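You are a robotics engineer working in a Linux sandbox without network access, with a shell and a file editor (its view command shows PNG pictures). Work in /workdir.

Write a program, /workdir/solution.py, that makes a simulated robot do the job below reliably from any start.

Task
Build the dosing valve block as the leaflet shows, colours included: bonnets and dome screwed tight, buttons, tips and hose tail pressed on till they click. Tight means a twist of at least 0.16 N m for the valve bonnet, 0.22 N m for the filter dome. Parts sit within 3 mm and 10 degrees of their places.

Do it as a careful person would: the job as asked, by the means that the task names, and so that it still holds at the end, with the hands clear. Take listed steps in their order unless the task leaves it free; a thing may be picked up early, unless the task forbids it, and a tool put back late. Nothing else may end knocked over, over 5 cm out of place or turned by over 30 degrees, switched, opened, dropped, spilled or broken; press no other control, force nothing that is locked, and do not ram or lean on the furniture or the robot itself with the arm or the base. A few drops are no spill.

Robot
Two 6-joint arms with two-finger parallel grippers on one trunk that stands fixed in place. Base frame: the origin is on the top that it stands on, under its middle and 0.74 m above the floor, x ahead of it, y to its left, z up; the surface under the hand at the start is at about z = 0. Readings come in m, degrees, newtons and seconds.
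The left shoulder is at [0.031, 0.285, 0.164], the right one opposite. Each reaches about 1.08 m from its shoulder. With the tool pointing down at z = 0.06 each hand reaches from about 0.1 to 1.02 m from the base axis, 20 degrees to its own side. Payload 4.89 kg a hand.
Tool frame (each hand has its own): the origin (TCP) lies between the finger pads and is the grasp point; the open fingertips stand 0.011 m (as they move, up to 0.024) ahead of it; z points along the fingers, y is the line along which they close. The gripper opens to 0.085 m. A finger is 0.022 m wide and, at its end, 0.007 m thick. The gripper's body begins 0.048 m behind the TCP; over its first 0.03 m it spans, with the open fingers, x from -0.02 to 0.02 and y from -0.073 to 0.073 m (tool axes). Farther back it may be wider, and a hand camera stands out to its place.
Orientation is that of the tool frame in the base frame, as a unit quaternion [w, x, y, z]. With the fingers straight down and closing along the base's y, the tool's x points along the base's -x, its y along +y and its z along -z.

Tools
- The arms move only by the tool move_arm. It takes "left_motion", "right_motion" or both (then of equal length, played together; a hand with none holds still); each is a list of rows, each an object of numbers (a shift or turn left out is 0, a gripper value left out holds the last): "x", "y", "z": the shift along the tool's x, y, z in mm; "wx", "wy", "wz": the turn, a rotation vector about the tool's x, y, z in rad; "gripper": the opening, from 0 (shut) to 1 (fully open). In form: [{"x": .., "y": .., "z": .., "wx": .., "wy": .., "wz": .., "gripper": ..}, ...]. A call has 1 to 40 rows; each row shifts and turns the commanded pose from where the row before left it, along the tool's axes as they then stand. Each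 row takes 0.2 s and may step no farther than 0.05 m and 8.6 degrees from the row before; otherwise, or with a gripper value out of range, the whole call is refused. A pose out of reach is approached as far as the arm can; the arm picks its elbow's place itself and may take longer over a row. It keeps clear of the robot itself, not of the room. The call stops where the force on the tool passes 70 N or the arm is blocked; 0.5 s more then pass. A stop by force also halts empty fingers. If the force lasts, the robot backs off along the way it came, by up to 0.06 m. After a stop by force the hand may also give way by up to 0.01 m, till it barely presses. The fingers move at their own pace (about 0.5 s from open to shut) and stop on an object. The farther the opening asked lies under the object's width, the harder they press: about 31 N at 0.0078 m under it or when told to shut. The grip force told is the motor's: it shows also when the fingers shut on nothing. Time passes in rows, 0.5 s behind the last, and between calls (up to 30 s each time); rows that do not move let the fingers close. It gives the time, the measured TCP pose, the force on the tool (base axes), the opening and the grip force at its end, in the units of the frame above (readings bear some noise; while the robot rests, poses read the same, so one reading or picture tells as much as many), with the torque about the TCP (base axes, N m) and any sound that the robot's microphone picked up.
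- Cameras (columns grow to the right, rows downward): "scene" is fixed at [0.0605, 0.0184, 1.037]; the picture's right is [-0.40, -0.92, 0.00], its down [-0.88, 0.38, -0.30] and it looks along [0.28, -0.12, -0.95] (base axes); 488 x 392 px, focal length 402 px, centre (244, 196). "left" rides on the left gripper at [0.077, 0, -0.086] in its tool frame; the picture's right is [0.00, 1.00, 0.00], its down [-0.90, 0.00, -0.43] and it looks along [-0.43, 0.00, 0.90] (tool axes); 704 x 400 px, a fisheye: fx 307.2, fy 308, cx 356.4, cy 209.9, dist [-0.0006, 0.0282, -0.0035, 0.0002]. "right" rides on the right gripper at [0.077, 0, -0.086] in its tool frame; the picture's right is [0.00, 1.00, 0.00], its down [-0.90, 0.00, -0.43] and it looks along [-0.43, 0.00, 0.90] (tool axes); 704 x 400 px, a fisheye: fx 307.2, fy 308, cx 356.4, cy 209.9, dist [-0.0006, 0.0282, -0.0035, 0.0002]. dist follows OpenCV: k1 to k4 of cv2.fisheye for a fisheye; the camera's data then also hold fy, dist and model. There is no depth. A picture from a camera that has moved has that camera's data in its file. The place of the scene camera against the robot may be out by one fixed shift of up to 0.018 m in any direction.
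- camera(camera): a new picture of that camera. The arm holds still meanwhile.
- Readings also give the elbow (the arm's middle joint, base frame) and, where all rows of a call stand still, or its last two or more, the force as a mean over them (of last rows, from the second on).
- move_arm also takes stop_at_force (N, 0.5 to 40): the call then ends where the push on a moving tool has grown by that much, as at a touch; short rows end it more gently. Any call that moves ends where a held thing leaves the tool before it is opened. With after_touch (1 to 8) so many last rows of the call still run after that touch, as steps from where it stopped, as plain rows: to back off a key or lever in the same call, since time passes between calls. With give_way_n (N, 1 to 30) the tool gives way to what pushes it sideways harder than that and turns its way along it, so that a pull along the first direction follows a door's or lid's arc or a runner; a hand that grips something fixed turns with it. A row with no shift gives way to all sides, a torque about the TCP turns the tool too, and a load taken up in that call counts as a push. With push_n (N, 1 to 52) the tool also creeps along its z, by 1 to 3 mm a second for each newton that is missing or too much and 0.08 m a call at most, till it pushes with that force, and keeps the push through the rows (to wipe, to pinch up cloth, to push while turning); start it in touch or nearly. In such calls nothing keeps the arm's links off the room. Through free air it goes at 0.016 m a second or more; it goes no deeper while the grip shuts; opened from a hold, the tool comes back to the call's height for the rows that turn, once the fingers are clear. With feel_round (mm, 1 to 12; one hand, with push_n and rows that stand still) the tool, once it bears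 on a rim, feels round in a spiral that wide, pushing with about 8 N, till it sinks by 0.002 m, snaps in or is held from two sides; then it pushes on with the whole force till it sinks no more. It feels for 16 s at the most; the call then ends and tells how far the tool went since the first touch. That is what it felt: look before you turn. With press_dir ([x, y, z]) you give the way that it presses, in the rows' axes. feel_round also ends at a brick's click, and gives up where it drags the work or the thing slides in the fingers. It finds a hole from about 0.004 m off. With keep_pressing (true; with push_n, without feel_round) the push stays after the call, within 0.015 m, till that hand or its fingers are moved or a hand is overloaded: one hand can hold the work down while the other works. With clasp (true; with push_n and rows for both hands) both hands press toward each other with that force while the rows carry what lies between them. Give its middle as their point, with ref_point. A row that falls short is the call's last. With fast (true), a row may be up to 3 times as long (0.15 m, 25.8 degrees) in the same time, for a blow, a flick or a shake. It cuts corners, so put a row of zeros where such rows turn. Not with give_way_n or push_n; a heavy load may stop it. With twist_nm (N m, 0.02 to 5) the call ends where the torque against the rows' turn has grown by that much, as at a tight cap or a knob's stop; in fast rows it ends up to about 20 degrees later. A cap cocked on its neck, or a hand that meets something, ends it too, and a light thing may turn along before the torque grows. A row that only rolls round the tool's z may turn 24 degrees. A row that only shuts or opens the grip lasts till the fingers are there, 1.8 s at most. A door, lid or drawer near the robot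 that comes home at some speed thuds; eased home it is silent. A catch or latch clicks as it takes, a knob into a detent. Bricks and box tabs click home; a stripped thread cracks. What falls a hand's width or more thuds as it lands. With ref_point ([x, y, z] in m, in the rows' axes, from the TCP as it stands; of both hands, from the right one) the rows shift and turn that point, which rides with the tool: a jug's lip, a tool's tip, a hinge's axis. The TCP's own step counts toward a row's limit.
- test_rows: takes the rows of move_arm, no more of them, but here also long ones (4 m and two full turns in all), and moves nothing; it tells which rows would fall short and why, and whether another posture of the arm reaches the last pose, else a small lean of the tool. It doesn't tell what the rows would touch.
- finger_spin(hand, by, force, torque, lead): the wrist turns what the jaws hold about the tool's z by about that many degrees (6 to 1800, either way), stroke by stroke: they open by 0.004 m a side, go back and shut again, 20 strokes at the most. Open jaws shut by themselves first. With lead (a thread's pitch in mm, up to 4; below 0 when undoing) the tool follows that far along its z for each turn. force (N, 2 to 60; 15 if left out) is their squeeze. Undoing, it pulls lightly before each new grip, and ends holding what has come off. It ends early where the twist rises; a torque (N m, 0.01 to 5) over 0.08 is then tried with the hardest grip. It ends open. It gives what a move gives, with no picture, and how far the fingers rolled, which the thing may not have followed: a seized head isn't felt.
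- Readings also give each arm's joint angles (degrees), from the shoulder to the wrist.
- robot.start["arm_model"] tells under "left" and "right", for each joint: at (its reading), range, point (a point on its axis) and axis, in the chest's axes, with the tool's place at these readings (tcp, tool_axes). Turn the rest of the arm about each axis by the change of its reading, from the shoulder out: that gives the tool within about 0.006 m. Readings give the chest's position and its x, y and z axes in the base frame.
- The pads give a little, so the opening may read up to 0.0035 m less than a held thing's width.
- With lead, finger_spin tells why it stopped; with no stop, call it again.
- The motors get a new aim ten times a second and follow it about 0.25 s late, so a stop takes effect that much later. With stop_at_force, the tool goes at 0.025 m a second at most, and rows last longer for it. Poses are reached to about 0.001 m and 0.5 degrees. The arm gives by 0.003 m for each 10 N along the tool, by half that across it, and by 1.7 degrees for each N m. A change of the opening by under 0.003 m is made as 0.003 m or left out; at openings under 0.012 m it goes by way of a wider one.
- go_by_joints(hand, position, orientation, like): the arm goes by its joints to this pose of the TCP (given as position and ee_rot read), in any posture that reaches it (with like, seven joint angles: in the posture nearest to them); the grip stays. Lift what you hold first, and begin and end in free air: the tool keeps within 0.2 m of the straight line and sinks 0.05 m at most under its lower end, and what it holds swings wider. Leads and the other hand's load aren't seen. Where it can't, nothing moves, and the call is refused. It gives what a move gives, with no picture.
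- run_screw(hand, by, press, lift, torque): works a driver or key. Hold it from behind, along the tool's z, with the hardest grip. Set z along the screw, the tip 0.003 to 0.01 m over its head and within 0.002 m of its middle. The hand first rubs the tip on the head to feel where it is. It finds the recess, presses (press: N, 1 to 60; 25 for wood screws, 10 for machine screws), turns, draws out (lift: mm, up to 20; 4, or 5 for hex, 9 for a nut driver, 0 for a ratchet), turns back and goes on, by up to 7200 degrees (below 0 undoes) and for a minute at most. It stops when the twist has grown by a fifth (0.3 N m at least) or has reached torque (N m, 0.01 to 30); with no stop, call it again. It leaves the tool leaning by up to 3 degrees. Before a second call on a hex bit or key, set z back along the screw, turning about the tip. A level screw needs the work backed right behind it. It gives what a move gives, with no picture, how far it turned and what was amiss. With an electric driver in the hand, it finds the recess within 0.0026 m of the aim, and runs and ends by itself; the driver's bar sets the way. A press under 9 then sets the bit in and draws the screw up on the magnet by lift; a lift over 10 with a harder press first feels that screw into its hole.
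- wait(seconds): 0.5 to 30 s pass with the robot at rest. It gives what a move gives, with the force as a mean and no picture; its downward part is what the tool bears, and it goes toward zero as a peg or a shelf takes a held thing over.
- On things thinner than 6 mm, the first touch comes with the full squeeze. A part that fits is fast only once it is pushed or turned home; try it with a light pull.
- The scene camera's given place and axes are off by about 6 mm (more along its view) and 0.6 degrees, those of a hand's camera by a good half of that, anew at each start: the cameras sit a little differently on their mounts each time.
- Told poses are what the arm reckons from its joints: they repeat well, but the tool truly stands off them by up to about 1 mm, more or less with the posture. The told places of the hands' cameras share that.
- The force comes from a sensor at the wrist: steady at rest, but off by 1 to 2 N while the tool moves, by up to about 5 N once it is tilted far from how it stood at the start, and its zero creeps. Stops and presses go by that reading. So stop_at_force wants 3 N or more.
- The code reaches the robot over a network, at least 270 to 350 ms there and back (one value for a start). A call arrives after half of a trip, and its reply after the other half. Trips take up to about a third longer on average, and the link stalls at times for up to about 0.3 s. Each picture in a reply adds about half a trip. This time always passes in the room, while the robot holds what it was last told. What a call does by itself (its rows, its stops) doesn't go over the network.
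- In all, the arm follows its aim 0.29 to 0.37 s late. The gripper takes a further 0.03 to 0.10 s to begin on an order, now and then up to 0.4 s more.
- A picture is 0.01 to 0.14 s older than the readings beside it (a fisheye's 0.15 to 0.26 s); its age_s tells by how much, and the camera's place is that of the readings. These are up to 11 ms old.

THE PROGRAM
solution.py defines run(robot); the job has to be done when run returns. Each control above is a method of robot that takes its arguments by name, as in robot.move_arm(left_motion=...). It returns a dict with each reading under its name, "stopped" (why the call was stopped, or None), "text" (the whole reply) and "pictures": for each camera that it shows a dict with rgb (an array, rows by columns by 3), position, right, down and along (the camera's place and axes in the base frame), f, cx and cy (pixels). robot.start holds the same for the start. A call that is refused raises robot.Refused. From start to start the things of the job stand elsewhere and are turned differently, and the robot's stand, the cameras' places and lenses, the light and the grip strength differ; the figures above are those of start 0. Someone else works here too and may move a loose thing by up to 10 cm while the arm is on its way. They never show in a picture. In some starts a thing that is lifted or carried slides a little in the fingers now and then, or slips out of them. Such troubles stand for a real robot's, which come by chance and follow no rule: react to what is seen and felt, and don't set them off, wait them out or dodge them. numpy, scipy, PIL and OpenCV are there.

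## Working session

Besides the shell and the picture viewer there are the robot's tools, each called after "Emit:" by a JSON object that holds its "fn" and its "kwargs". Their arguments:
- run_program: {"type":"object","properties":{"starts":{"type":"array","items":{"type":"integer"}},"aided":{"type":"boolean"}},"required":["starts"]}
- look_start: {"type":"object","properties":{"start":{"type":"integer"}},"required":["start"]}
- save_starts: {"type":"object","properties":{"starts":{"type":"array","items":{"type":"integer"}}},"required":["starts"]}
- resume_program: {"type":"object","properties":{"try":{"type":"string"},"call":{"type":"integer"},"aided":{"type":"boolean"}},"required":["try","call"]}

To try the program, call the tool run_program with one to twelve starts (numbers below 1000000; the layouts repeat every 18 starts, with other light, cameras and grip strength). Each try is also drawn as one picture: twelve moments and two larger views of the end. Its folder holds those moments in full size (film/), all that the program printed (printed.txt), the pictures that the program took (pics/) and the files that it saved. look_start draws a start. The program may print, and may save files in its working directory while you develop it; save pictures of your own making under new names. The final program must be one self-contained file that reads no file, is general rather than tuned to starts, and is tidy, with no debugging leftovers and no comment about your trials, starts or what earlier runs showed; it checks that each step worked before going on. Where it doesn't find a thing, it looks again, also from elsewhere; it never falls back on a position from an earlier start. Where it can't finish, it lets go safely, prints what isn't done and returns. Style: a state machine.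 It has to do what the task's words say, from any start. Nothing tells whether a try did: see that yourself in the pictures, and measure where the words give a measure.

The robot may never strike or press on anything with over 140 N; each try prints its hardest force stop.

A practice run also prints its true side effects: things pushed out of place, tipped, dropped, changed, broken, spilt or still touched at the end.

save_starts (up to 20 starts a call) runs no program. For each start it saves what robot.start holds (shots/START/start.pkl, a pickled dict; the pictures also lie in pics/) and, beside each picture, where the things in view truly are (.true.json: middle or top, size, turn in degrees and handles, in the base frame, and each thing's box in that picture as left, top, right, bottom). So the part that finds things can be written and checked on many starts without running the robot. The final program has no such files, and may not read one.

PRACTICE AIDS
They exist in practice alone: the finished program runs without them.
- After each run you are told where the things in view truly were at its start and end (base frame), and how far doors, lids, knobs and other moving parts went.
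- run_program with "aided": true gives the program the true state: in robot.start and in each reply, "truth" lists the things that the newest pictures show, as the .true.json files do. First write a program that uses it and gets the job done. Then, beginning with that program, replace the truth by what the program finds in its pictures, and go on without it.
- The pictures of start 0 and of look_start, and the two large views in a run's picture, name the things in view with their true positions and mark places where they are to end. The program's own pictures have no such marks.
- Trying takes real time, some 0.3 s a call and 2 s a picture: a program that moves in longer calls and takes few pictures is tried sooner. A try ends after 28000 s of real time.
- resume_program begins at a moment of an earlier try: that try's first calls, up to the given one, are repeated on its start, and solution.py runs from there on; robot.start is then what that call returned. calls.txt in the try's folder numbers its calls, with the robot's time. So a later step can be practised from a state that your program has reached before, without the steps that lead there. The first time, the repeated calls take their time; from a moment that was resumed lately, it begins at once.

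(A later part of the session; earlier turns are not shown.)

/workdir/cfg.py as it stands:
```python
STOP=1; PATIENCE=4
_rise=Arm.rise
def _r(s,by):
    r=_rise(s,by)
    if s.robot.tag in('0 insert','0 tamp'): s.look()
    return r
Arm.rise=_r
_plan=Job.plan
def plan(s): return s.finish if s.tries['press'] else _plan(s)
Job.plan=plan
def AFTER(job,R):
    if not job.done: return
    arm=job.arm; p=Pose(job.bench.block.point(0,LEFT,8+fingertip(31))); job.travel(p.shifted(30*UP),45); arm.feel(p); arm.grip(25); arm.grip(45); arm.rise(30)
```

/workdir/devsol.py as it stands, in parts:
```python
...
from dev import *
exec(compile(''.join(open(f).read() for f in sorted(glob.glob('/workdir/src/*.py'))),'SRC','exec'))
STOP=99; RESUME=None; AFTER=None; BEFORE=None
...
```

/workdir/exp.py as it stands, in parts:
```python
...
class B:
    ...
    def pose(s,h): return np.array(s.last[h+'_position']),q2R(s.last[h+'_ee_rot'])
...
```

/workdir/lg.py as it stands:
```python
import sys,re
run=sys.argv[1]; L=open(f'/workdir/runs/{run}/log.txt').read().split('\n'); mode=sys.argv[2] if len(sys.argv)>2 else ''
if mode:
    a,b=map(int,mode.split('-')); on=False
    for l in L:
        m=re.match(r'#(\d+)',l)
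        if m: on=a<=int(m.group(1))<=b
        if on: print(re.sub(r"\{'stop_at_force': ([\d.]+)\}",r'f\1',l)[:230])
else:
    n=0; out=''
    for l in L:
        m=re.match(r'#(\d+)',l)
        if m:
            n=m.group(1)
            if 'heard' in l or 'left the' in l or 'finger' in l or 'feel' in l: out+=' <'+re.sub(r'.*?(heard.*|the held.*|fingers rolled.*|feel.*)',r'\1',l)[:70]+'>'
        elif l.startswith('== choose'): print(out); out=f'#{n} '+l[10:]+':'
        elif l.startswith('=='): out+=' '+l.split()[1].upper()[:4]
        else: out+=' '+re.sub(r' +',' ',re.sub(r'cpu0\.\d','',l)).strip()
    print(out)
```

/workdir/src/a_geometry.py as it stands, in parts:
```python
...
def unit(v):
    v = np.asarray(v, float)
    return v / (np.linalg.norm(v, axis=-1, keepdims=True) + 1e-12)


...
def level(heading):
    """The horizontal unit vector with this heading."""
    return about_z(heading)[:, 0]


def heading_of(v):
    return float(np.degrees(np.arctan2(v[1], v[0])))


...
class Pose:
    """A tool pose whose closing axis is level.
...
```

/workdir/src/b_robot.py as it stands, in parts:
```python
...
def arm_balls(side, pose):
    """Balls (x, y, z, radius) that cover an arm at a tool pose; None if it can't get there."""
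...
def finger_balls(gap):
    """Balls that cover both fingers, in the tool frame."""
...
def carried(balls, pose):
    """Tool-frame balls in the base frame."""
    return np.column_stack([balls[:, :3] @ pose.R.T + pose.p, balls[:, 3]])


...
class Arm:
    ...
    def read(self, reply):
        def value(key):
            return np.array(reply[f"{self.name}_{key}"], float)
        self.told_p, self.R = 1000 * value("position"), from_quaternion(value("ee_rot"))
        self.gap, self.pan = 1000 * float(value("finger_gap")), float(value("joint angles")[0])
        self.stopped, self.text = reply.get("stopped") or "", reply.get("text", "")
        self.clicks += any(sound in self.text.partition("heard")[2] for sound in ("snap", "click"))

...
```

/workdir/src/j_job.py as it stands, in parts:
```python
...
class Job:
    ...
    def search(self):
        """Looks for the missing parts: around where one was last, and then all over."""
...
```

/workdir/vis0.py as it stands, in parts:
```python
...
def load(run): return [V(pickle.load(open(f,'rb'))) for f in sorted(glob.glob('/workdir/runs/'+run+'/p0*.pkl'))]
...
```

```bash
cd /workdir; sed -n 47,80p src/h_steps.py; sed -n 1,40p src/i_planning.py; cat dev.py; cat sm.py
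```

```text
class Hold:
    """How the jaws take a shape. The heights are counted along its axis."""
    width: float        # what they close on
    low: float          # the stretch that has this width
    high: float
    height: float       # the point that they aim at
    depth: float        # how far the fingertips reach past it
    squeeze: float = 0.0    # the opening asked
    beside: float = 0.0     # how far off the axis they close

    def bears_out(self, gap):
        """Whether the shut jaws read as they do on the part."""
        return max(self.squeeze + 1.2, self.width - 4) < gap < self.width + 2


HOLDS = {"gasket": Hold(9.4, 0, 5, 2.5, 0.9, squeeze=6, beside=16.7),
         "seat": Hold(21.8, 1.5, 14, 11, 3, squeeze=16.5),
         "filter": Hold(20, 0, 42, 31, 6),
         "stem": Hold(7.8, 29, 70, 54, 7),
         "spring": Hold(14.2, 0, 20, 13, 5),
         "dome": Hold(38.6, 11, 56, 38, 7),
         "bonnet": Hold(39.4, 0, 50, 38, 7),
         "button": Hold(25.8, 0, 11, 8, 4),
         "nozzle": Hold(21.8, 17, 35, 27, 5),
         "hose tail": Hold(11.6, 21, 41, 32, 7),
         "tip": Hold(13.4, 10, 22, 16.3, 3.5)}
YIELDING = ("spring", "gasket")     # can't be rubbed round a rim
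TOPPLING = ("stem", "hose tail", "tip")     # can't be stood on the mat


# ---------------------------------------------------------------- planning

TOUCH = 0.7             # the least room that a planned pose leaves
HOVER = 45.0            # over a grasp
CLEAR = 22.0            # of a held part over the rim that it is to pass
TALLEST = 92.0          # what a loose part may reach over the table
SHOVE = 25.0
HEADINGS = np.arange(-210, 211, 15)


@dataclass
class Grasp:
    arm: Arm
    pose: Pose          # where the jaws close
    hold: Hold
    opening: float      # with which they come down
    held: Thing         # the part in the tool's frame
    goal: Pose = None   # where the part is let go
    staged: bool = False    # whether that is a spot on the mat, from where it is taken anew

    @property
    def width(self):
        return self.hold.width

    @property
    def by_the_ends(self):
        return abs(self.held.axis[1]) > 0.7

    @property
    def slant(self):
        """The tilt of the tool at which the part is upright."""
        return float(np.degrees(np.arctan2(self.held.axis[0], -self.held.axis[2])))

    @property
    def rights(self):
        """Whether the arm can tilt the part upright."""
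        return not self.by_the_ends and -62 < self.slant < 72

import sys,os,pickle,glob,json,time
import numpy as np
np.set_printoptions(suppress=True,linewidth=200,precision=2)
LOG=None
def log(*a):
    global LOG
    if LOG is None: LOG=open('log.txt','w')
    print(*a,file=LOG,flush=True)
class Rec:
    """wraps the robot: logs calls and saves pictures"""
    def __init__(s,robot): s.r=robot; s.start=robot.start; s.Refused=robot.Refused; s.last=robot.start; s.n=0; s.calls=0; s.tag=''; s.t0=time.time()
    def _note(s,name,kw,r):
        s.calls+=1
        if 'left_position' in r: s.last=r
        h=kw.get('hand') or ('left' if 'left_motion' in kw else 'right')
        if name=='test_rows' and 'every row' not in r['text']: log(f'#{s.calls} TEST',r['text'][:300])
        if name in('camera','test_rows'): return
        o={k:v for k,v in kw.items() if not k.endswith('motion') and k!='hand'}
        extra=[l for l in r.get('text','').split('\n') if l.strip() and not any(l.startswith(p) for p in('time_s','left_','right_','chest'))]
        extra=[l for l in extra if 'joints allow' not in l and not l.startswith('stopped')]; st=(r['stopped'] or '').replace('the force on the tool changed by as much as was asked','TOUCH').split('; the commanded')[0]
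        log(f"#{s.calls} {time.time()-s.t0:.0f}/{r['time_s']:.0f}s {name[:6]} {h[0]}",np.round(np.array(r[h+'_position'])*1000,1),'F',np.round(r[h+'_force'],1),'Tz %.2f'%r[h+'_wrist_torque'][2],'g %.1f/%.0f'%(r[h+'_finger_gap']*1000,r[h+'_gripper_force']),o or '',st,' | '.join(extra)[:400])
    def camera(s,camera):
        r=s.r.camera(camera=camera); s.n+=1; s._note('camera',{},r)
        pickle.dump((camera,r['pictures'][camera],{k:v for k,v in s.last.items() if k not in('pictures','truth')},s.tag,r.get('truth')),open(f'p{s.n:03d}.pkl','wb')); log(f'#{s.calls} pic {s.n}',s.tag); return r
    def __getattr__(s,name):
        f=getattr(s.r,name)
        def g(**kw):
            r=f(**kw); s._note(name,kw,r); return r
        return g
"""summary of a run: only the odd steps in full, plus in-hand truth errors"""
import sys,re
for run in sys.argv[1:]:
    L=open(f'/workdir/runs/{run}/log.txt').read().split('\n'); steps=[]; cur=None; n=0
    for l in L:
        m=re.match(r'#(\d+)',l)
        if m:
            n=m.group(1)
            if cur is not None:
                if 'TEST' in l: cur['t']+=' <TEST '+l.split('fall short:')[1][:60]+'>'
                elif 'left the' in l or 'feel_r' in l or 'out of reach' in l or '70 N' in l or 'blocked' in l or 'thud' in l or 'crack' in l:
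                    cur['t']+=' <'+re.sub(r'.*?(heard.*|the held.*|feel_r|out of reach|70 N|blocked).*',r'\1',l)[:50]+'>'; cur['odd']=True
        elif l.startswith('== choose') and '{' not in l: cur=dict(t=f'#{n} '+l[10:]+':',odd=False); steps.append(cur)
        elif cur is None: continue
        elif l.startswith('=='):
            cur['t']+=' '+l.split()[1].upper()[:4]; cur['odd']|='setback' in l
        elif 'block_now' in l:
            if float(l.split('snug')[1].split()[0])<.45: cur['t']+=' '+l.strip(); cur['odd']=True
        else:
            l=re.sub(r' +',' ',re.sub(r'cpu[01]\.\d','',l)).strip().replace('[ ','[').replace(' ]',']').replace('-0. ','0 ').replace('0. ','0 ')
            l=re.sub(r'^(follow|examine) \S+ (hose )?\S+',r'\1',l); l=re.sub(r'^in_place .*?\) ','at ',l)
            cur['t']+=' '+l
    print('=====',run)
    for s in steps:
        if s['odd']: print(s['t'][:2200])
```

```bash
cd /workdir; python lg.py 011_start5 58-100 | cut -c1-170; for s in 6 8 10 12 14 7 11; do echo $s; grep -A22 '== insert' runs/011_start$s/log.txt | grep -E 'TOUCH|==|in_place' | cut -c1-140; grep in_place runs/011_start$s/log.txt; tail -3 runs/011_start$s/log.txt | head -1| cut -c1-140; done
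```

```text
#58 374/136s move_a r [ 270.6 -160.5   86.1] F [ 0.5  0.5 -0.4] Tz 0.00 g 8.5/7   
== carry gasket (left) 
#60 386/141s move_a r [425.4  11.4 107.8] F [0.2 0.7 0.6] Tz 0.01 g 8.5/7   
== aim gasket (left) 
#61 pic 24 0 aim
    in_hand gasket d[-0.1 -0.1 -0.2] turn[ 0.1 -0.2  0. ] s1.21 snug 0.47 cpu0.1
    block_now [424.76 -95.04  42.63] 0.06 snug 0.88 cpu0.1
== insert gasket (left) 
#62 399/144s move_a r [424.6  10.6  90.3] F [0.6 0.  0.7] Tz 0.03 g 8.5/7 f4.5  
#63 403/146s move_a r [423.7  12.2  85. ] F [-0.1  0.7  1.2] Tz 0.02 g 8.5/7 f4.5 stopped in row 4 (right hand): TOUCH 
#64 407/147s move_a r [423.8  12.2  85. ] F [0.2 0.9 0.8] Tz 0.03 g 16.7/0   
#65 411/150s move_a r [423.8  12.8 134.8] F [ 0.1  0.3 -0.8] Tz 0.01 g 17.3/0   
#66 pic 25 0 insert
== tamp gasket (left) {'insert': 1}
#68 420/152s move_a r [424.6  -5.  103.8] F [0.7 0.2 0.4] Tz 0.01 g 22.9/0   
#69 426/155s move_a r [425.6  -4.9  90.3] F [0.  0.8 1. ] Tz 0.02 g 23.2/0 f6 stopped in row 8 (right hand): TOUCH 
#70 430/156s move_a r [424.4  -5.1  92.4] F [0.4 0.4 0.5] Tz 0.01 g 33.1/0   
#71 437/159s move_a r [424.4  -4.9  86.7] F [-0.1 -0.3  1.6] Tz 0.01 g 33.1/1 f10 stopped in row 6 (right hand): TOUCH 
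#72 442/160s move_a r [424.2  -5.  121.8] F [ 0.4  0.2 -0.8] Tz -0.01 g 33.1/0   
#73 pic 26 0 tamp
#75 452/166s move_a r [424.2  -4.9 104.3] F [0.3 0.5 0.9] Tz 0.01 g 23.2/0   
#76 458/168s move_a r [425.6  -5.2  89.4] F [-0.1 -0.4  0.7] Tz 0.02 g 23.2/0 f6 stopped in row 8 (right hand): TOUCH 
#77 463/170s move_a r [423.3  -5.4  92.5] F [ 0.3  0.5 -0.3] Tz 0.01 g 33.1/0   
#78 469/173s move_a r [424.8  -4.8  72.3] F [0.5 0.  1.2] Tz 0.01 g 33.1/0 f10  
#79 471/175s move_a r [424.6  -4.8 107. ] F [-0.2  0.  -0.5] Tz 0.00 g 33.1/0   
#80 pic 27 0 tamp
== check gasket (left) {'insert': 1, 'press': 1}
#82 481/180s move_a r [410.1  -5.3  88.8] F [ 0.7 -0.1  0.3] Tz 0.00 g 85.1/0   
#83 pic 28 0 check
    in_place gasket (left) [0.  0.  0.8] lean 1.9 s1.28 snug 0.59 cpu0.1
#85 488/183s move_a r [424.9  -5.  104.1] F [-0.4  0.6  0.6] Tz 0.02 g 45.2/0   
#86 492/186s move_a r [425.1  -5.2  73.8] F [0.3 0.7 1.1] Tz 0.01 g 45.2/0 f4.5  
#87 498/188s move_a r [425.   -5.   73.9] F [0.5 1.4 0.3] Tz 0.10 g 30.8/20   
#88 501/190s move_a r [425.   -5.   73.9] F [0.2 0.8 0.4] Tz 0.01 g 44.8/0   
#89 504/192s move_a r [424.8  -4.8 103.5] F [-0.5  0.3 -0.3] Tz 0.00 g 44.8/0   

6
== insert gasket (left) 
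#63 447/146s move_a r [424.4  11.5  85.6] F [ 0.3 -0.4  0.6] Tz 0.01 g 8.3/31 {'stop_at_force': 4.5} stopped in row 5 (right hand): TOUCH 
== tamp gasket (left) {'insert': 1}
== check gasket (left) {'insert': 1, 'press': 1}
    in_place gasket (left) [0.  0.4 0.6] lean 1.4 s1.06 snug 0.41 cpu0.1
    in_place gasket (left) [0.  0.4 0.6] lean 1.4 s1.06 snug 0.41 cpu0.1
#80 523/175s move_a r [425.   -4.8  75.4] F [-1.3 -0.6  3.8] Tz -0.18 g 30.7/38   
8
== insert gasket (left) 
#63 424/147s move_a r [375.  111.4  85.7] F [0.1 0.3 1.4] Tz -0.01 g 8.3/24 {'stop_at_force': 4.5} stopped in row 5 (right hand): TOUCH 
== tamp gasket (left) {'insert': 1}
== check gasket (left) {'insert': 1, 'press': 1}
    in_place gasket (left) [ 0.  -0.2 -0.1] lean 1.8 s1.20 snug 0.58 cpu0.0
    in_place gasket (left) [ 0.  -0.2 -0.1] lean 1.8 s1.20 snug 0.58 cpu0.0
#80 505/179s move_a r [374.8  94.9  75.5] F [0.3 0.9 0.5] Tz 0.14 g 30.8/32   
10
== insert gasket (left) 
#63 431/152s move_a r [424.6 111.   85.9] F [-0.5  0.2  0.9] Tz 0.00 g 8.4/25 {'stop_at_force': 4.5} stopped in row 5 (right hand): TOUCH 
== tamp gasket (left) {'insert': 1}
#69 458/162s move_a r [425.3  95.5  89.9] F [-0.2  0.   1.1] Tz 0.02 g 23.5/1 {'stop_at_force': 6} stopped in row 8 (right hand): TOUCH 
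== check gasket (left) {'insert': 1, 'press': 1}
    in_place gasket (left) [-0.   0.4 -0. ] lean 1.7 s1.21 snug 0.57 cpu0.1
    in_place gasket (left) [-0.   0.4 -0. ] lean 1.7 s1.21 snug 0.57 cpu0.1
#80 516/182s move_a r [425.2  95.1  73.7] F [2.5 2.6 0.3] Tz 0.01 g 30.8/33   
12
== insert gasket (left) 
#63 391/145s move_a r [425.4  10.9  85.4] F [-0.5 -0.8  0.5] Tz -0.01 g 8.5/9 {'stop_at_force': 4.5} stopped in row 5 (right hand): TOUCH 
== tamp gasket (left) {'insert': 1}
== check gasket (left) {'insert': 1, 'press': 1}
    in_place gasket (left) [ 0.  -0.3 -0.3] lean 1.6 s1.14 snug 0.60 cpu0.1
    in_place gasket (left) [ 0.  -0.3 -0.3] lean 1.6 s1.14 snug 0.60 cpu0.1
#80 459/175s move_a r [425.1  -5.4  74.5] F [-0.2 -1.7  1.2] Tz -0.14 g 30.7/24   
14
== insert gasket (left) 
#63 418/144s move_a r [424.2  12.4  85.3] F [ 0.3 -0.1  0.8] Tz 0.02 g 8.4/11 {'stop_at_force': 4.5} stopped in row 4 (right hand): TOUCH 
== tamp gasket (left) {'insert': 1}
#69 441/154s move_a r [424.9  -4.8  85.1] F [ 0.3 -0.8  0.7] Tz 0.05 g 22.9/0 {'stop_at_force': 6} stopped in row 9 (right hand): TOUCH 
== check gasket (left) {'insert': 1, 'press': 1}
    in_place gasket (left) [ 0.  -0.   0.2] lean 1.8 s1.19 snug 0.59 cpu0.1
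    in_place gasket (left) [ 0.  -0.   0.2] lean 1.8 s1.19 snug 0.59 cpu0.1
#80 487/173s move_a r [424.8  -4.7  73.9] F [0.3 0.  0.4] Tz 0.05 g 30.7/30   
7
== insert gasket (left) 
#63 396/146s move_a r [375.2  11.7  85.2] F [-0.1  0.3  0.8] Tz -0.01 g 8.3/27 {'stop_at_force': 4.5} stopped in row 5 (right hand): TOUCH h
== tamp gasket (left) {'insert': 1}
== check gasket (left) {'insert': 1, 'press': 1}
    in_place gasket (left) [0.  0.5 0.8] lean 1.2 s1.16 snug 0.52 cpu0.0
    in_place gasket (left) [0.  0.5 0.8] lean 1.2 s1.16 snug 0.52 cpu0.0
#80 459/176s move_a r [374.8  -5.   74.6] F [0.1 0.8 2.7] Tz 0.07 g 30.7/29   head pan, tilt: [-2.5, 63.6]
11
== insert gasket (left) 
#63 405/150s move_a r [425.4  11.7  85.7] F [ 0.  -0.2  1. ] Tz 0.01 g 8.4/8 {'stop_at_force': 4.5} stopped in row 4 (right hand): TOUCH 
== tamp gasket (left) {'insert': 1}
== check gasket (left) {'insert': 1, 'press': 1}
    in_place gasket (left) [0.  0.2 0.5] lean 2.0 s1.18 snug 0.54 cpu0.1
    in_place gasket (left) [0.  0.2 0.5] lean 2.0 s1.18 snug 0.54 cpu0.1
#80 472/180s move_a r [425.4  -5.6  74.6] F [-0.3 -0.3  0. ] Tz 0.01 g 30.8/24   
```

```bash
cd /workdir; : > cfg.py; cat > t34.py <<'E'
import pickle,re,numpy as np,glob
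exec(''.join(open(f).read() for f in sorted(glob.glob('/workdir/src/*.py'))))
D=pickle.load(open('runs/010_start5/reach.pk','rb'))
print(len(D)); 
from collections import Counter
c=Counter(re.sub(r'[-\d.]+','N',d[4])[:260] for d in D)
for k,v in c.most_common(12): print(v,k)
for d in D[:400:40]: print(d[:4],d[4][:300])
E
python t34.py
```

```text
900
657 every row is in reach
150 right hand would fall short: row N (row N: the arm would meet the robot's body; short by N m and N degrees; no clear posture reaches the last pose from here; it does with the tool turned by [N, N, N] degrees about the base axes)
57 right hand would fall short: row N (row N: the arm would meet the robot's body; short by N m and N degrees; another posture of the arm reaches the last pose)
20 right hand would fall short: row N (row N: the arm would meet the robot's body; short by N m and N degrees; no clear posture reaches the last pose from here)
8 right hand would fall short: row N, N (row N: joint N at its end (N is at the shoulder); short by N m and N degrees; another posture of the arm reaches the last pose)
3 right hand would fall short: row N, N (row N: the arm would meet the robot's body; short by N m and N degrees; no clear posture reaches the last pose from here; it does with the tool turned by [N, N, N] degrees about the base axes)
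2 right hand would fall short: row N, N, N (row N: joint N at its end (N is at the shoulder); short by N m and N degrees; no clear posture reaches the last pose from here)
1 right hand would fall short: row N, N (row N: the arm can't take that pose from this posture; short by N m and N degrees; no clear posture reaches the last pose from here; it does with the tool turned by [N, N, N] degrees about the base axes)
1 right hand would fall short: row N (row N: the arm would meet the other arm; short by N m and N degrees; another posture of the arm reaches the last pose)
1 right hand would fall short: row N, N, N (row N: joint N at its end (N is at the shoulder); short by N m and N degrees; no clear posture reaches the last pose from here; it does with the tool turned by [N, N, N] degrees about the base axes)
(array([ 287.45812307, -379.71090884,   30.        ]), np.float64(-75.0), np.int64(0), 4) right hand would fall short: row 4 (row 4: the arm would meet the robot's body; short by 0.018 m and 0.0 degrees; no clear posture reaches the last pose from here; it does with the tool turned by [-4.0, 14.0, 0.0] degrees about the base axes)
(array([ 363.20522355, -254.43261712,   30.        ]), np.float64(45.0), np.int64(12), 4) every row is in reach
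(array([212.19789747,  -4.14792114,  30.        ]), np.float64(90.0), np.int64(-55), 5) right hand would fall short: row 5 (row 5: the arm would meet the robot's body; short by 0.095 m and 0.0 degrees; another posture of the arm reaches the last pose)
(array([ 248.76622708, -418.80313918,   30.        ]), np.float64(-150.0), np.int64(-40), 6) every row is in reach
(array([ 264.09187826, -209.38027574,   30.        ]), np.float64(75.0), np.int64(55), 5) every row is in reach
(array([ 249.97347875, -251.20777052,   30.        ]), np.float64(180.0), np.int64(55), 7) right hand would fall short: row 7 (row 7: the arm would meet the robot's body; short by 0.222 m and 0.0 degrees; no clear posture reaches the last pose from here; it does with the tool turned by [-9.0, 0.0, -12.0] degrees about the base axes)
(array([ 345.84348303, -294.67706529,   30.        ]), np.float64(105.0), np.int64(55), 5) every row is in reach
(array([ 333.57794992, -367.36001681,   30.        ]), np.float64(150.0), np.int64(0), 6) every row is in reach
(array([ 194.40741773, -173.37334884,   30.        ]), np.float64(45.0), np.int64(55), 4) every row is in reach
(array([ 277.50657978, -285.64572946,   30.        ]), np.float64(-45.0), np.int64(-12), 4) right hand would fall short: row 4 (row 4: the arm would meet the robot's body; short by 0.012 m and 0.0 degrees; no clear posture reaches the last pose from here; it does with the tool turned by [-10.0, 10.0, -3.0] degrees about the base axes)
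```

```bash
cd /workdir; cat > t34.py <<'E'
import pickle,re,numpy as np,glob
np.set_printoptions(suppress=True,precision=0,linewidth=200)
exec(''.join(open(f).read() for f in sorted(glob.glob('/workdir/src/*.py'))))
D=pickle.load(open('runs/010_start5/reach.pk','rb'))
def frame(pose):
    x,_,z=pose.R.T; cuff=pose.p-HAND*z; offset=cuff-SHOULDER; span=np.hypot(*offset[:2])
    if span<SIDESTEP: return None
    pan=heading_of(offset)-np.degrees(np.arcsin(SIDESTEP/span)); out,across=level(pan),level(pan+90)
    link=unit(np.cross(z,across)); knuckle=cuff-WRIST*link
    ahead,rise=(knuckle-SHOULDER)@out,knuckle[2]-SHOULDER[2]
    bend=np.arccos(np.clip((ahead**2+rise**2-UPPER_ARM**2-FOREARM**2)/(2*UPPER_ARM*FOREARM),-1,1))
    lift=np.arctan2(rise,ahead)+np.arctan2(FOREARM*np.sin(bend),UPPER_ARM+FOREARM*np.cos(bend))
    return dict(cuff=cuff,out=out,across=across,knuckle=knuckle,bend=np.degrees(bend),lift=np.degrees(lift),pan=pan,link=link)
B=[];F=[]
for p,h,t,n,txt in D:
    if 'every' in txt: F.append(Pose(p,h,t))
    elif "robot's body" in txt and f'short: row {n} (' in txt:
        s=float(re.search(r'short by ([\d.]+) m',txt).group(1))*1000; B.append(Pose(p+[0,0,s],h,t))
print(len(B),len(F))
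if __name__=='__main__':
  for P in B[:60]:
    f=frame(P); M=np.array([f['out'],f['across'],UP])
    cam=P.p+P.R@[85,0,-100]
    print(P.p,P.heading,P.tilt,'ok' if arm_balls(-1,P) is not None else '--','tcp',M@(P.p-SHOULDER),'cuff',M@(f['cuff']-SHOULDER),'kn',M@(f['knuckle']-SHOULDER),'cam',M@(cam-SHOULDER),'bend %.0f lift %.0f pan %.0f'%(f['bend'],f['lift'],f['pan']))
E
python t34.py
```

```text
227 657
[ 287. -380.   48.] -75.0 0 ok tcp [ 189.  134. -116.] cuff [189. 134. 126.] kn [ 89. 134. 126.] cam [134. 198. -16.] bend 159 lift 122 pan -25
[ 183. -300.  195.] -30.0 0 ok tcp [108. 134.  31.] cuff [108. 134. 273.] kn [  8. 134. 273.] cam [ 30. 167. 131.] bend 141 lift 152 pan -7
[ 201. -223.   75.] -90.0 12 ok tcp [158. 184. -89.] cuff [154. 134. 148.] kn [ 54. 134. 146.] cam [164. 246.  26.] bend 159 lift 137 pan 5
[ 274. -344.   39.] 105.0 -12 ok tcp [ 151.  170. -125.] cuff [186. 134. 112.] kn [ 87. 134. 126.] cam [223.  95. -45.] bend 159 lift 123 pan -29
[116. -87. 288.] -30.0 -40 ok tcp [337. -10. 124.] cuff [396. 134. 309.] kn [301. 134. 340.] cam [386. 109. 146.] bend 113 lift 101 pan 82
[ 264. -385.   66.] -90.0 0 ok tcp [158. 134. -98.] cuff [158. 134. 144.] kn [ 58. 134. 144.] cam [115. 207.   2.] bend 159 lift 135 pan -30
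[ 179. -215.  143.] 135.0 -25 ok tcp [118. 205. -21.] cuff [191. 133. 198.] kn [ 96. 133. 230.] cam [203. 122.  34.] bend 145 lift 132 pan -0
[ 269. -419.  108.] 105.0 25 ok tcp [205.  42. -56.] cuff [160. 134. 163.] kn [ 62. 133. 143.] cam [220.  11.  71.] bend 158 lift 134 pan -11
[ 315. -474.   57.] -75.0 -12 ok tcp [ 240.  101. -107.] cuff [202. 134. 130.] kn [103. 134. 114.] cam [161. 168. -27.] bend 159 lift 115 pan -35
[ 119. -219.   65.] -90.0 0 ok tcp [161. 134. -99.] cuff [161. 134. 143.] kn [ 61. 134. 143.] cam [209. 204.   1.] bend 159 lift 134 pan 34
[ 202. -303.  222.] -30.0 25 ok tcp [100. 155.  58.] cuff [200. 134. 277.] kn [109. 134. 319.] cam [ 66. 162. 185.] bend 132 lift 132 pan -18
[ 392. -258.  133.] 0.0 -40 ok tcp [353. 110. -31.] cuff [199. 134. 154.] kn [122. 134.  91.] cam [225. 130.  -9.] bend 159 lift 104 pan 9
[ 267. -471.   86.] -90.0 -12 ok tcp [191.  95. -78.] cuff [158. 134. 159.] kn [ 59. 134. 145.] cam [123. 174.   2.] bend 158 lift 135 pan -40
[ 323. -292.  109.] 45.0 -25 ok tcp [182. 230. -55.] cuff [148. 134. 164.] kn [ 49. 134. 149.] cam [142. 117.  -0.] bend 158 lift 139 pan -26
[ 129. -142.   63.] -105.0 12 ok tcp [ 236.  161. -101.] cuff [194. 133. 136.] kn [ 96. 133. 118.] cam [289. 195.  14.] bend 159 lift 118 pan 42
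[  97. -435.  280.] 45.0 55 ok tcp [ 38. -13. 116.] cuff [171. 134. 255.] kn [ 99. 134. 324.] cam [ 60.  11. 243.] bend 131 lift 133 pan -3
[212.  -4. 125.] 90.0 -55 ok tcp [313. 313. -39.] cuff [230. 134. 100.] kn [144. 134.  48.] cam [258. 195. -51.] bend 159 lift 86 pan 25
[ 251. -298.   51.] 150.0 0 ok tcp [ 183.  133. -113.] cuff [183. 133. 129.] kn [ 83. 133. 129.] cam [259.  96. -13.] bend 159 lift 124 pan -4
[ 213. -415.  188.] -60.0 -55 ok tcp [139. -64.  24.] cuff [128. 133. 163.] kn [ 28. 133. 155.] cam [132.  66.  12.] bend 158 lift 147 pan 27
[ 254. -402.   52.] -90.0 -40 ok tcp [ 194.  -19. -112.] cuff [223. 133.  73.] kn [124. 133.  89.] cam [218. 108. -90.] bend 159 lift 103 pan 11
[ 238. -386.  159.] -75.0 0 ok tcp [122. 134.  -5.] cuff [122. 134. 237.] kn [ 22. 134. 237.] cam [ 55. 186.  95.] bend 146 lift 150 pan -37
[311. -81.  66.] -120.0 40 ok tcp [351. 234. -98.] cuff [232. 134.  87.] kn [148. 133.  33.] cam [351. 234.  33.] bend 159 lift 80 pan 20
[ 278. -420.  106.] -30.0 0 ok tcp [172. 133. -58.] cuff [172. 133. 184.] kn [ 72. 133. 184.] cam [ 88. 122.  42.] bend 152 lift 135 pan -38
[ 259. -202.  128.] 45.0 -25 ok tcp [219. 199. -36.] cuff [140. 134. 183.] kn [ 46. 134. 150.] cam [127. 123.  19.] bend 158 lift 140 pan 5
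[ 277. -252.  100.] 150.0 55 ok tcp [267. -62. -64.] cuff [236. 133.  75.] kn [138. 133.  53.] cam [262. -29.  63.] bend 160 lift 88 pan 51
[ 177. -140.   98.] 90.0 -25 ok tcp [197. 231. -66.] cuff [166. 133. 153.] kn [ 67. 133. 139.] cam [161. 117. -11.] bend 159 lift 132 pan 18
[ 116. -217.  257.] 150.0 -40 ok tcp [ 47. 205.  93.] cuff [185. 133. 278.] kn [105. 133. 338.] cam [162. 146. 115.] bend 129 lift 132 pan -3
[ 223. -449.  238.] -75.0 40 ok tcp [ 81. 145.  74.] cuff [236. 134. 259.] kn [159. 133. 324.] cam [ 80. 145. 205.] bend 128 lift 123 pan -71
[ 322. -435.  157.] -120.0 40 ok tcp [ 90. 247.  -7.] cuff [197. 134. 178.] kn [110. 134. 228.] cam [ 90. 248. 124.] bend 144 lift 129 pan -73
[ 147. -394.  253.] -135.0 -40 ok tcp [88. 25. 89.] cuff [199. 134. 274.] kn [113. 134. 326.] cam [180. 115. 111.] bend 130 lift 131 pan 1
[ 253. -279.   39.] -75.0 0 ok tcp [ 199.  134. -125.] cuff [199. 134. 117.] kn [ 99. 134. 117.] cam [180. 216. -25.] bend 159 lift 117 pan 2
[ 391. -483.   88.] -60.0 -40 ok tcp [336.  23. -76.] cuff [227. 134. 109.] kn [141. 134.  59.] cam [245. 115. -54.] bend 159 lift 90 pan -15
[ 208. -393.  172.] 75.0 12 ok tcp [125.  84.   8.] cuff [117. 134. 245.] kn [ 18. 134. 242.] cam [134.  22. 123.] bend 146 lift 151 pan -24
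[ 136. -475.  250.] -165.0 -40 ok tcp [94.  7. 86.] cuff [184. 134. 271.] kn [ 94. 133. 315.] cam [168. 112. 108.] bend 133 lift 135 pan -40
[ 313. -313.   59.] -105.0 25 ok tcp [ 149.  230. -105.] cuff [183. 134. 114.] kn [ 84. 134. 129.] cam [138. 263.  22.] bend 159 lift 124 pan -34
[ 129. -200.   48.] 150.0 0 ok tcp [ 188.  134. -116.] cuff [188. 134. 126.] kn [ 88. 134. 126.] cam [221.  55. -16.] bend 159 lift 122 pan 37
[ 355. -451.   72.] 120.0 25 ok tcp [289.  66. -92.] cuff [212. 134. 127.] kn [118. 134.  94.] cam [315.  43.  35.] bend 159 lift 106 pan -19
[101.  -7.  57.] 30.0 -40 ok tcp [ 415.    9. -107.] cuff [322. 134.  78.] kn [233. 134.  33.] cam [338. 113. -85.] bend 147 lift 74 pan 83
[ 275. -335.  250.] 75.0 -40 ok tcp [  8. 231.  86.] cuff [130. 134. 271.] kn [ 46. 134. 326.] cam [109. 150. 108.] bend 133 lift 143 pan -66
[226.  -2. 180.] 180.0 55 ok tcp [446. -59.  16.] cuff [397. 134. 155.] kn [303. 134. 122.] cam [437. -27. 143.] bend 133 lift 83 pan 76
[ 282. -419.  163.] 120.0 40 ok tcp [222.  -2.  -1.] cuff [147. 134. 184.] kn [ 54. 134. 147.] cam [223.  -3. 130.] bend 158 lift 137 pan 1
[ 325. -481.   74.] 0.0 -12 ok tcp [210. 173. -90.] cuff [179. 134. 147.] kn [ 80. 134. 134.] cam [146.  91. -10.] bend 158 lift 126 pan -52
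[168. -92.  69.] 150.0 40 ok tcp [345. -17. -95.] cuff [384. 133.  90.] kn [287. 133. 111.] cam [345. -18.  36.] bend 136 lift 83 pan 75
[ 285. -389.   66.] -45.0 0 ok tcp [184. 134. -98.] cuff [184. 134. 144.] kn [ 84. 134. 144.] cam [102. 158.   2.] bend 157 lift 127 pan -28
[ 207. -149.   63.] 180.0 40 ok tcp [ 308.   -4. -101.] cuff [236. 134.  84.] kn [143. 134.  48.] cam [308.  -5.  30.] bend 159 lift 86 pan 62
[ 250. -251.  252.] 180.0 55 ok tcp [254.   4.  88.] cuff [104. 134. 227.] kn [ 36. 133. 153.] cam [229.  26. 215.] bend 158 lift 144 pan 41
[ 116. -287.  236.] 45.0 12 ok tcp [ 94. 110.  72.] cuff [139. 133. 309.] kn [ 40. 134. 327.] cam [ 39.  82. 187.] bend 133 lift 144 pan 18
[ 194. -123.  160.] 30.0 -40 ok tcp [318.  74.  -4.] cuff [174. 134. 181.] kn [ 95. 134. 120.] cam [199. 123.  18.] bend 159 lift 119 pan 53
[ 266. -336.  219.] -90.0 25 ok tcp [ 85. 206.  55.] cuff [158. 134. 274.] kn [ 63. 134. 306.] cam [ 61. 230. 182.] bend 135 lift 140 pan -45
[ 276. -505.  128.] -150.0 12 ok tcp [143. 182. -36.] cuff [155. 134. 201.] kn [ 55. 134. 206.] cam [129. 243.  79.] bend 150 lift 141 pan -73
[  90. -269.  104.] -15.0 -25 ok tcp [150.  32. -60.] cuff [136. 134. 159.] kn [ 36. 134. 153.] cam [133. 150.  -5.] bend 158 lift 144 pan 67
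[ 309. -166.  136.] 15.0 -40 ok tcp [344.  91. -28.] cuff [194. 134. 157.] kn [116. 134.  95.] cam [219. 126.  -6.] bend 159 lift 106 pan 31
[ 320. -244.  180.] 165.0 55 ok tcp [313. -27.  16.] cuff [197. 134. 155.] kn [120. 134.  91.] cam [294.  -0. 143.] bend 159 lift 104 pan 39
[ 263. -119.   88.] -90.0 40 ok tcp [220. 289. -76.] cuff [211. 133. 109.] kn [111. 133. 104.] cam [220. 290.  55.] bend 159 lift 110 pan 3
[ 103. -233.  145.] -90.0 0 ok tcp [138. 133. -19.] cuff [138. 133. 223.] kn [ 38. 133. 223.] cam [185. 205.  81.] bend 148 lift 146 pan 33
[ 173. -408.  227.] 120.0 55 ok tcp [ 95. -62.  63.] cuff [127. 134. 202.] kn [ 29. 134. 224.] cam [101. -29. 190.] bend 148 lift 149 pan 39
[ 130. -385.  264.] 45.0 55 ok tcp [ 75.  21. 100.] cuff [239. 134. 239.] kn [174. 134. 315.] cam [103.  40. 227.] bend 128 lift 120 pan 11
[ 190. -269.  124.] 120.0 0 ok tcp [148. 134. -40.] cuff [148. 134. 202.] kn [ 48. 134. 202.] cam [181.  55.  60.] bend 151 lift 143 pan 7
[ 277. -444.   60.] -120.0 0 ok tcp [ 172.  134. -104.] cuff [172. 134. 138.] kn [ 72. 134. 138.] cam [152. 216.  -4.] bend 159 lift 130 pan -44
[ 143. -263.   36.] 60.0 12 ok tcp [ 143.  105. -128.] cuff [185. 134. 109.] kn [ 86. 134. 126.] cam [ 92.  70. -13.] bend 159 lift 123 pan 26
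```

```bash
cd /workdir; cat > t35.py <<'E'
from t34 import *
def seg(P,a,b):
    t=np.clip((P-a)@(b-a)/((b-a)@(b-a)),0,1); return np.linalg.norm(P-a-t[:,None]*(b-a),axis=1)
def feats(P):
    f=frame(P)
    if f is None: return None
    b=carried(np.vstack([HAND_BODY,finger_balls(85.)]),P); X=b[:,:3]; r=b[:,3]
    el=SHOULDER+UPPER_ARM*(np.cos(np.radians(f['lift']))*f['out']+np.sin(np.radians(f['lift']))*UP)
    ac=f['across']
    return f['bend'],f['pan'],(seg(X,SHOULDER+138*ac,el+138*ac)-r).min(),(seg(X,SHOULDER,SHOULDER+160*ac)-r).min(),(seg(X,SHOULDER+20*UP,SHOULDER-160*UP)-r).min()
if __name__=='__main__':
  for P in B:
    f=feats(P)
    if f and f[0]<157.5 and not 40<f[2]<75: print(P.p,P.heading,P.tilt,np.array(f))
  A=np.array([feats(P) for P in B if feats(P)]); A=A[A[:,0]<157.5]; print(np.sort(A[:,2]))
  FF=np.array([feats(P) for P in F if feats(P)]); print(np.sort(FF[:,2])[:30]); print(np.sort(FF[:,0])[-20:]); print(np.sort(FF[:,3])[:30]);print(np.sort(FF[:,4])[:30])
E
python t35.py
```

```text
227 657
[ 183. -300.  195.] -30.0 0 [141.  -7.  92.  81. 108.]
[116. -87. 288.] -30.0 -40 [113.  82. 319. 308. 301.]
[ 202. -303.  222.] -30.0 25 [132. -18.  95.  92. 134.]
[  97. -435.  280.] 45.0 55 [131.  -3. 121. 101.  82.]
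[ 238. -386.  159.] -75.0 0 [146. -37.  87.  72. 110.]
[ 278. -420.  106.] -30.0 0 [152. -38.  78.  77. 131.]
[ 223. -449.  238.] -75.0 40 [128. -71.  98.  96. 124.]
[ 147. -394.  253.] -135.0 -40 [130.   1. 115.  91.  94.]
[ 208. -393.  172.] 75.0 12 [146. -24.  78.  62.  90.]
[ 136. -475.  250.] -165.0 -40 [133. -40. 127.  89.  82.]
[101.  -7.  57.] 30.0 -40 [147.  83. 242. 286. 308.]
[226.  -2. 180.] 180.0 55 [133.  76. 331. 364. 361.]
[168. -92.  69.] 150.0 40 [136.  75. 305. 287. 280.]
[ 285. -389.   66.] -45.0 0 [157. -28.  85.  84. 165.]
[ 116. -287.  236.] 45.0 12 [133.  18.  88.  87. 129.]
[ 276. -505.  128.] -150.0 12 [150. -73.  79.  75. 160.]
[ 103. -233.  145.] -90.0 0 [148.  33.  78.  74. 143.]
[ 173. -408.  227.] 120.0 55 [148.  39. 141.  78.  62.]
[ 130. -385.  264.] 45.0 55 [128.  11. 109.  96.  98.]
[ 190. -269.  124.] 120.0 0 [151.   7.  82.  79. 129.]
[120. -66.  64.] -60.0 -55 [112.  80. 336. 329. 317.]
[ 145. -270.  214.] 45.0 0 [138.  10.  86.  81. 137.]
[190. -82. 271.] -15.0 -55 [126.  79. 339. 312. 305.]
[ 115. -282.  238.] 30.0 12 [132.  15.  94.  91. 122.]
[ 144. -318.  230.] 15.0 40 [129.   2.  87.  90. 106.]
[ 261. -506.  105.] -60.0 0 [152. -61.  77.  77. 139.]
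[ 126. -270.  241.] 0.0 40 [128.   4.  97.  95. 124.]
[ 208. -177.  203.] 105.0 -55 [143. -26.  77.  69. 188.]
[ 127. -324.  268.] 0.0 25 [127. -14.  88.  96. 106.]
[ 190. -375.  216.] 0.0 25 [133. -23.  84.  83. 119.]
[ 242. -461.  277.] -75.0 0 [128. -59. 154. 147. 160.]
[ 166. -401.  238.] -150.0 -25 [133. -20.  95.  82. 100.]
[ 126. -404.  272.] 30.0 55 [128.  -5. 107.  99.  99.]
[ 192. -271.  141.] 0.0 0 [149.   6.  77.  77. 142.]
[ 92. -45. 110.] 120.0 55 [106.  83. 338. 338. 337.]
[ 175. -295.  231.] -120.0 0 [136.  -4.  79.  79. 159.]
[ 158. -494.   88.] -15.0 55 [143. -48. 118. 107.  99.]
[ 229. -515.  216.] 30.0 0 [138. -73.  96.  96. 143.]
[ 235. -224.  144.] 75.0 -25 [152. -16.  79.  65. 144.]
[100. -16.  41.] -45.0 -25 [125.  78. 359. 356. 355.]
[ 115. -353.  246.] -30.0 -55 [140.  84. 136.  78.  60.]
[ 157. -271.  136.] 0.0 12 [146.   6.  77.  79. 121.]
[ 130. -493.  236.] 75.0 55 [148.  -7. 135.  81.  63.]
[ 130. -450.  264.] 60.0 40 [135. -12. 148.  89.  71.]
[ 100. -323.  299.] 0.0 55 [123.  -9.  76. 121. 117.]
[ 144. -249.  148.] 0.0 0 [148.  19.  80.  78. 124.]
[ 124. -227.  134.] 30.0 0 [149.  31.  77.  77. 137.]
[ 116. -268.  139.] -120.0 -12 [146.  28.  82.  79. 136.]
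[ 235. -504.  247.] -15.0 0 [133. -69. 121. 120. 175.]
[ 187. -431.  219.] -30.0 40 [130. -48.  83.  83. 105.]
[ 128. -260.   78.] 30.0 25 [149.  23.  79.  77. 126.]
[ 159. -360.   91.] 30.0 55 [142.   5. 102.  98. 108.]
[ 236. -449.  316.] -120.0 0 [122. -58. 156. 157. 176.]
[ 118. -331.  228.] 150.0 55 [142.  84. 144.  73.  60.]
[ 220. -435.  221.] -60.0 55 [127. -60.  99.  98. 120.]
[ 233. -373.  159.] 0.0 0 [146. -33.  86.  77. 102.]
[ 135. -394.  258.] -90.0 -55 [134.  37. 135.  86.  69.]
[ 202. -376.  178.] 75.0 12 [144. -17.  77.  65.  95.]
[ 163. -344.  128.] -105.0 -25 [149.  16.  80.  61.  91.]
[ 245. -470.  237.] 75.0 0 [135. -59. 117. 113. 144.]
[ 185. -284.   88.] 30.0 12 [152.   9.  82.  72. 106.]
[ 115. -307.   82.] -120.0 -55 [142.  37. 114. 111. 115.]
[ 394. -130.   39.] 30.0 -55 [157.  17.  91. 168. 206.]
[ 213. -317.  224.] -45.0 12 [134. -22.  92.  88. 132.]
[ 121. -286.  182.] 120.0 12 [144.  31.  76.  65.  97.]
[ 285. -381.  149.] -15.0 -12 [152. -30.  79.  78. 127.]
[ 229. -347.  174.] -75.0 0 [144. -23.  82.  74. 114.]
[ 217. -283.  104.] 30.0 0 [153.   1.  82.  72. 108.]
[ 127. -361.  246.] -30.0 -55 [142.  79. 128.  81.  64.]
[ 145. -245.  124.] -15.0 0 [151.  21.  81.  73. 123.]
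[ 186. -298.  261.] -30.0 55 [125. -22.  89. 103. 140.]
[ 115. -434.  275.] -30.0 40 [128. -65.  90.  96.  98.]
[  99. -381.  278.] 15.0 55 [127. -11.  77.  99.  92.]
[ 309. -382.   98.] 75.0 -25 [152. -51.  84.  79. 170.]
[ 250. -457.  270.] -15.0 0 [129. -55. 140. 138. 194.]
[ 205. -313.  249.] 120.0 -12 [131. -27.  88.  88. 136.]
[ 224. -498.  295.] 90.0 0 [126. -73. 162. 155. 166.]
[ 231. -334.  151.] 105.0 0 [147. -17.  80.  74. 121.]
[ 177. -446.  204.] -165.0 -25 [138. -38.  88.  69.  93.]
[ 183. -368.  230.] -150.0 -12 [135. -22.  78.  75. 128.]
[  92. -411.  286.] 60.0 40 [129.   5. 126. 107.  92.]
[ 296. -497.  107.] -30.0 -12 [157. -57.  86.  83. 128.]
[ 141. -316.  189.] 150.0 40 [150.  62. 134.  71.  63.]
[ 66.  68.  68.  69.  70.  71.  71.  72.  72.  72.  72.  72.  72.  73.  73.  74.  74.  74.  74.  75.  75.  76.  76.  77.  77.  77.  77.  77.  77.  77.  78.  78.  78.  78.  79.  79.  79.  79.  79.
  80.  80.  80.  81.  82.  82.  82.  82.  82.  83.  84.  84.  85.  86.  86.  86.  87.  87.  88.  88.  88.  88.  89.  90.  91.  92.  92.  94.  95.  95.  96.  97.  98.  99. 102. 107. 109. 114. 115.
 117. 118. 121. 121. 126. 127. 128. 134. 135. 135. 136. 140. 141. 144. 148. 154. 156. 162. 242. 305. 319. 331. 336. 338. 339. 359.]
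[ 92.  99. 102. 104. 105. 108. 109. 110. 110. 110. 112. 114. 115. 120. 120. 122. 123. 123. 125. 126. 128. 130. 132. 132. 134. 136. 137. 139. 140. 140.]
[158. 158. 158. 158. 158. 158. 158. 158. 159. 159. 159. 159. 159. 159. 159. 159. 159. 159. 159. 159.]
[ 87.  90.  91.  96.  98. 101. 102. 103. 103. 104. 108. 109. 112. 113. 116. 117. 120. 120. 121. 125. 127. 130. 130. 132. 133. 133. 134. 135. 135. 135.]
[ 86.  92.  94. 100. 109. 111. 117. 117. 121. 124. 125. 128. 134. 134. 135. 136. 138. 140. 141. 144. 144. 146. 147. 149. 150. 151. 153. 155. 155. 155.]
```

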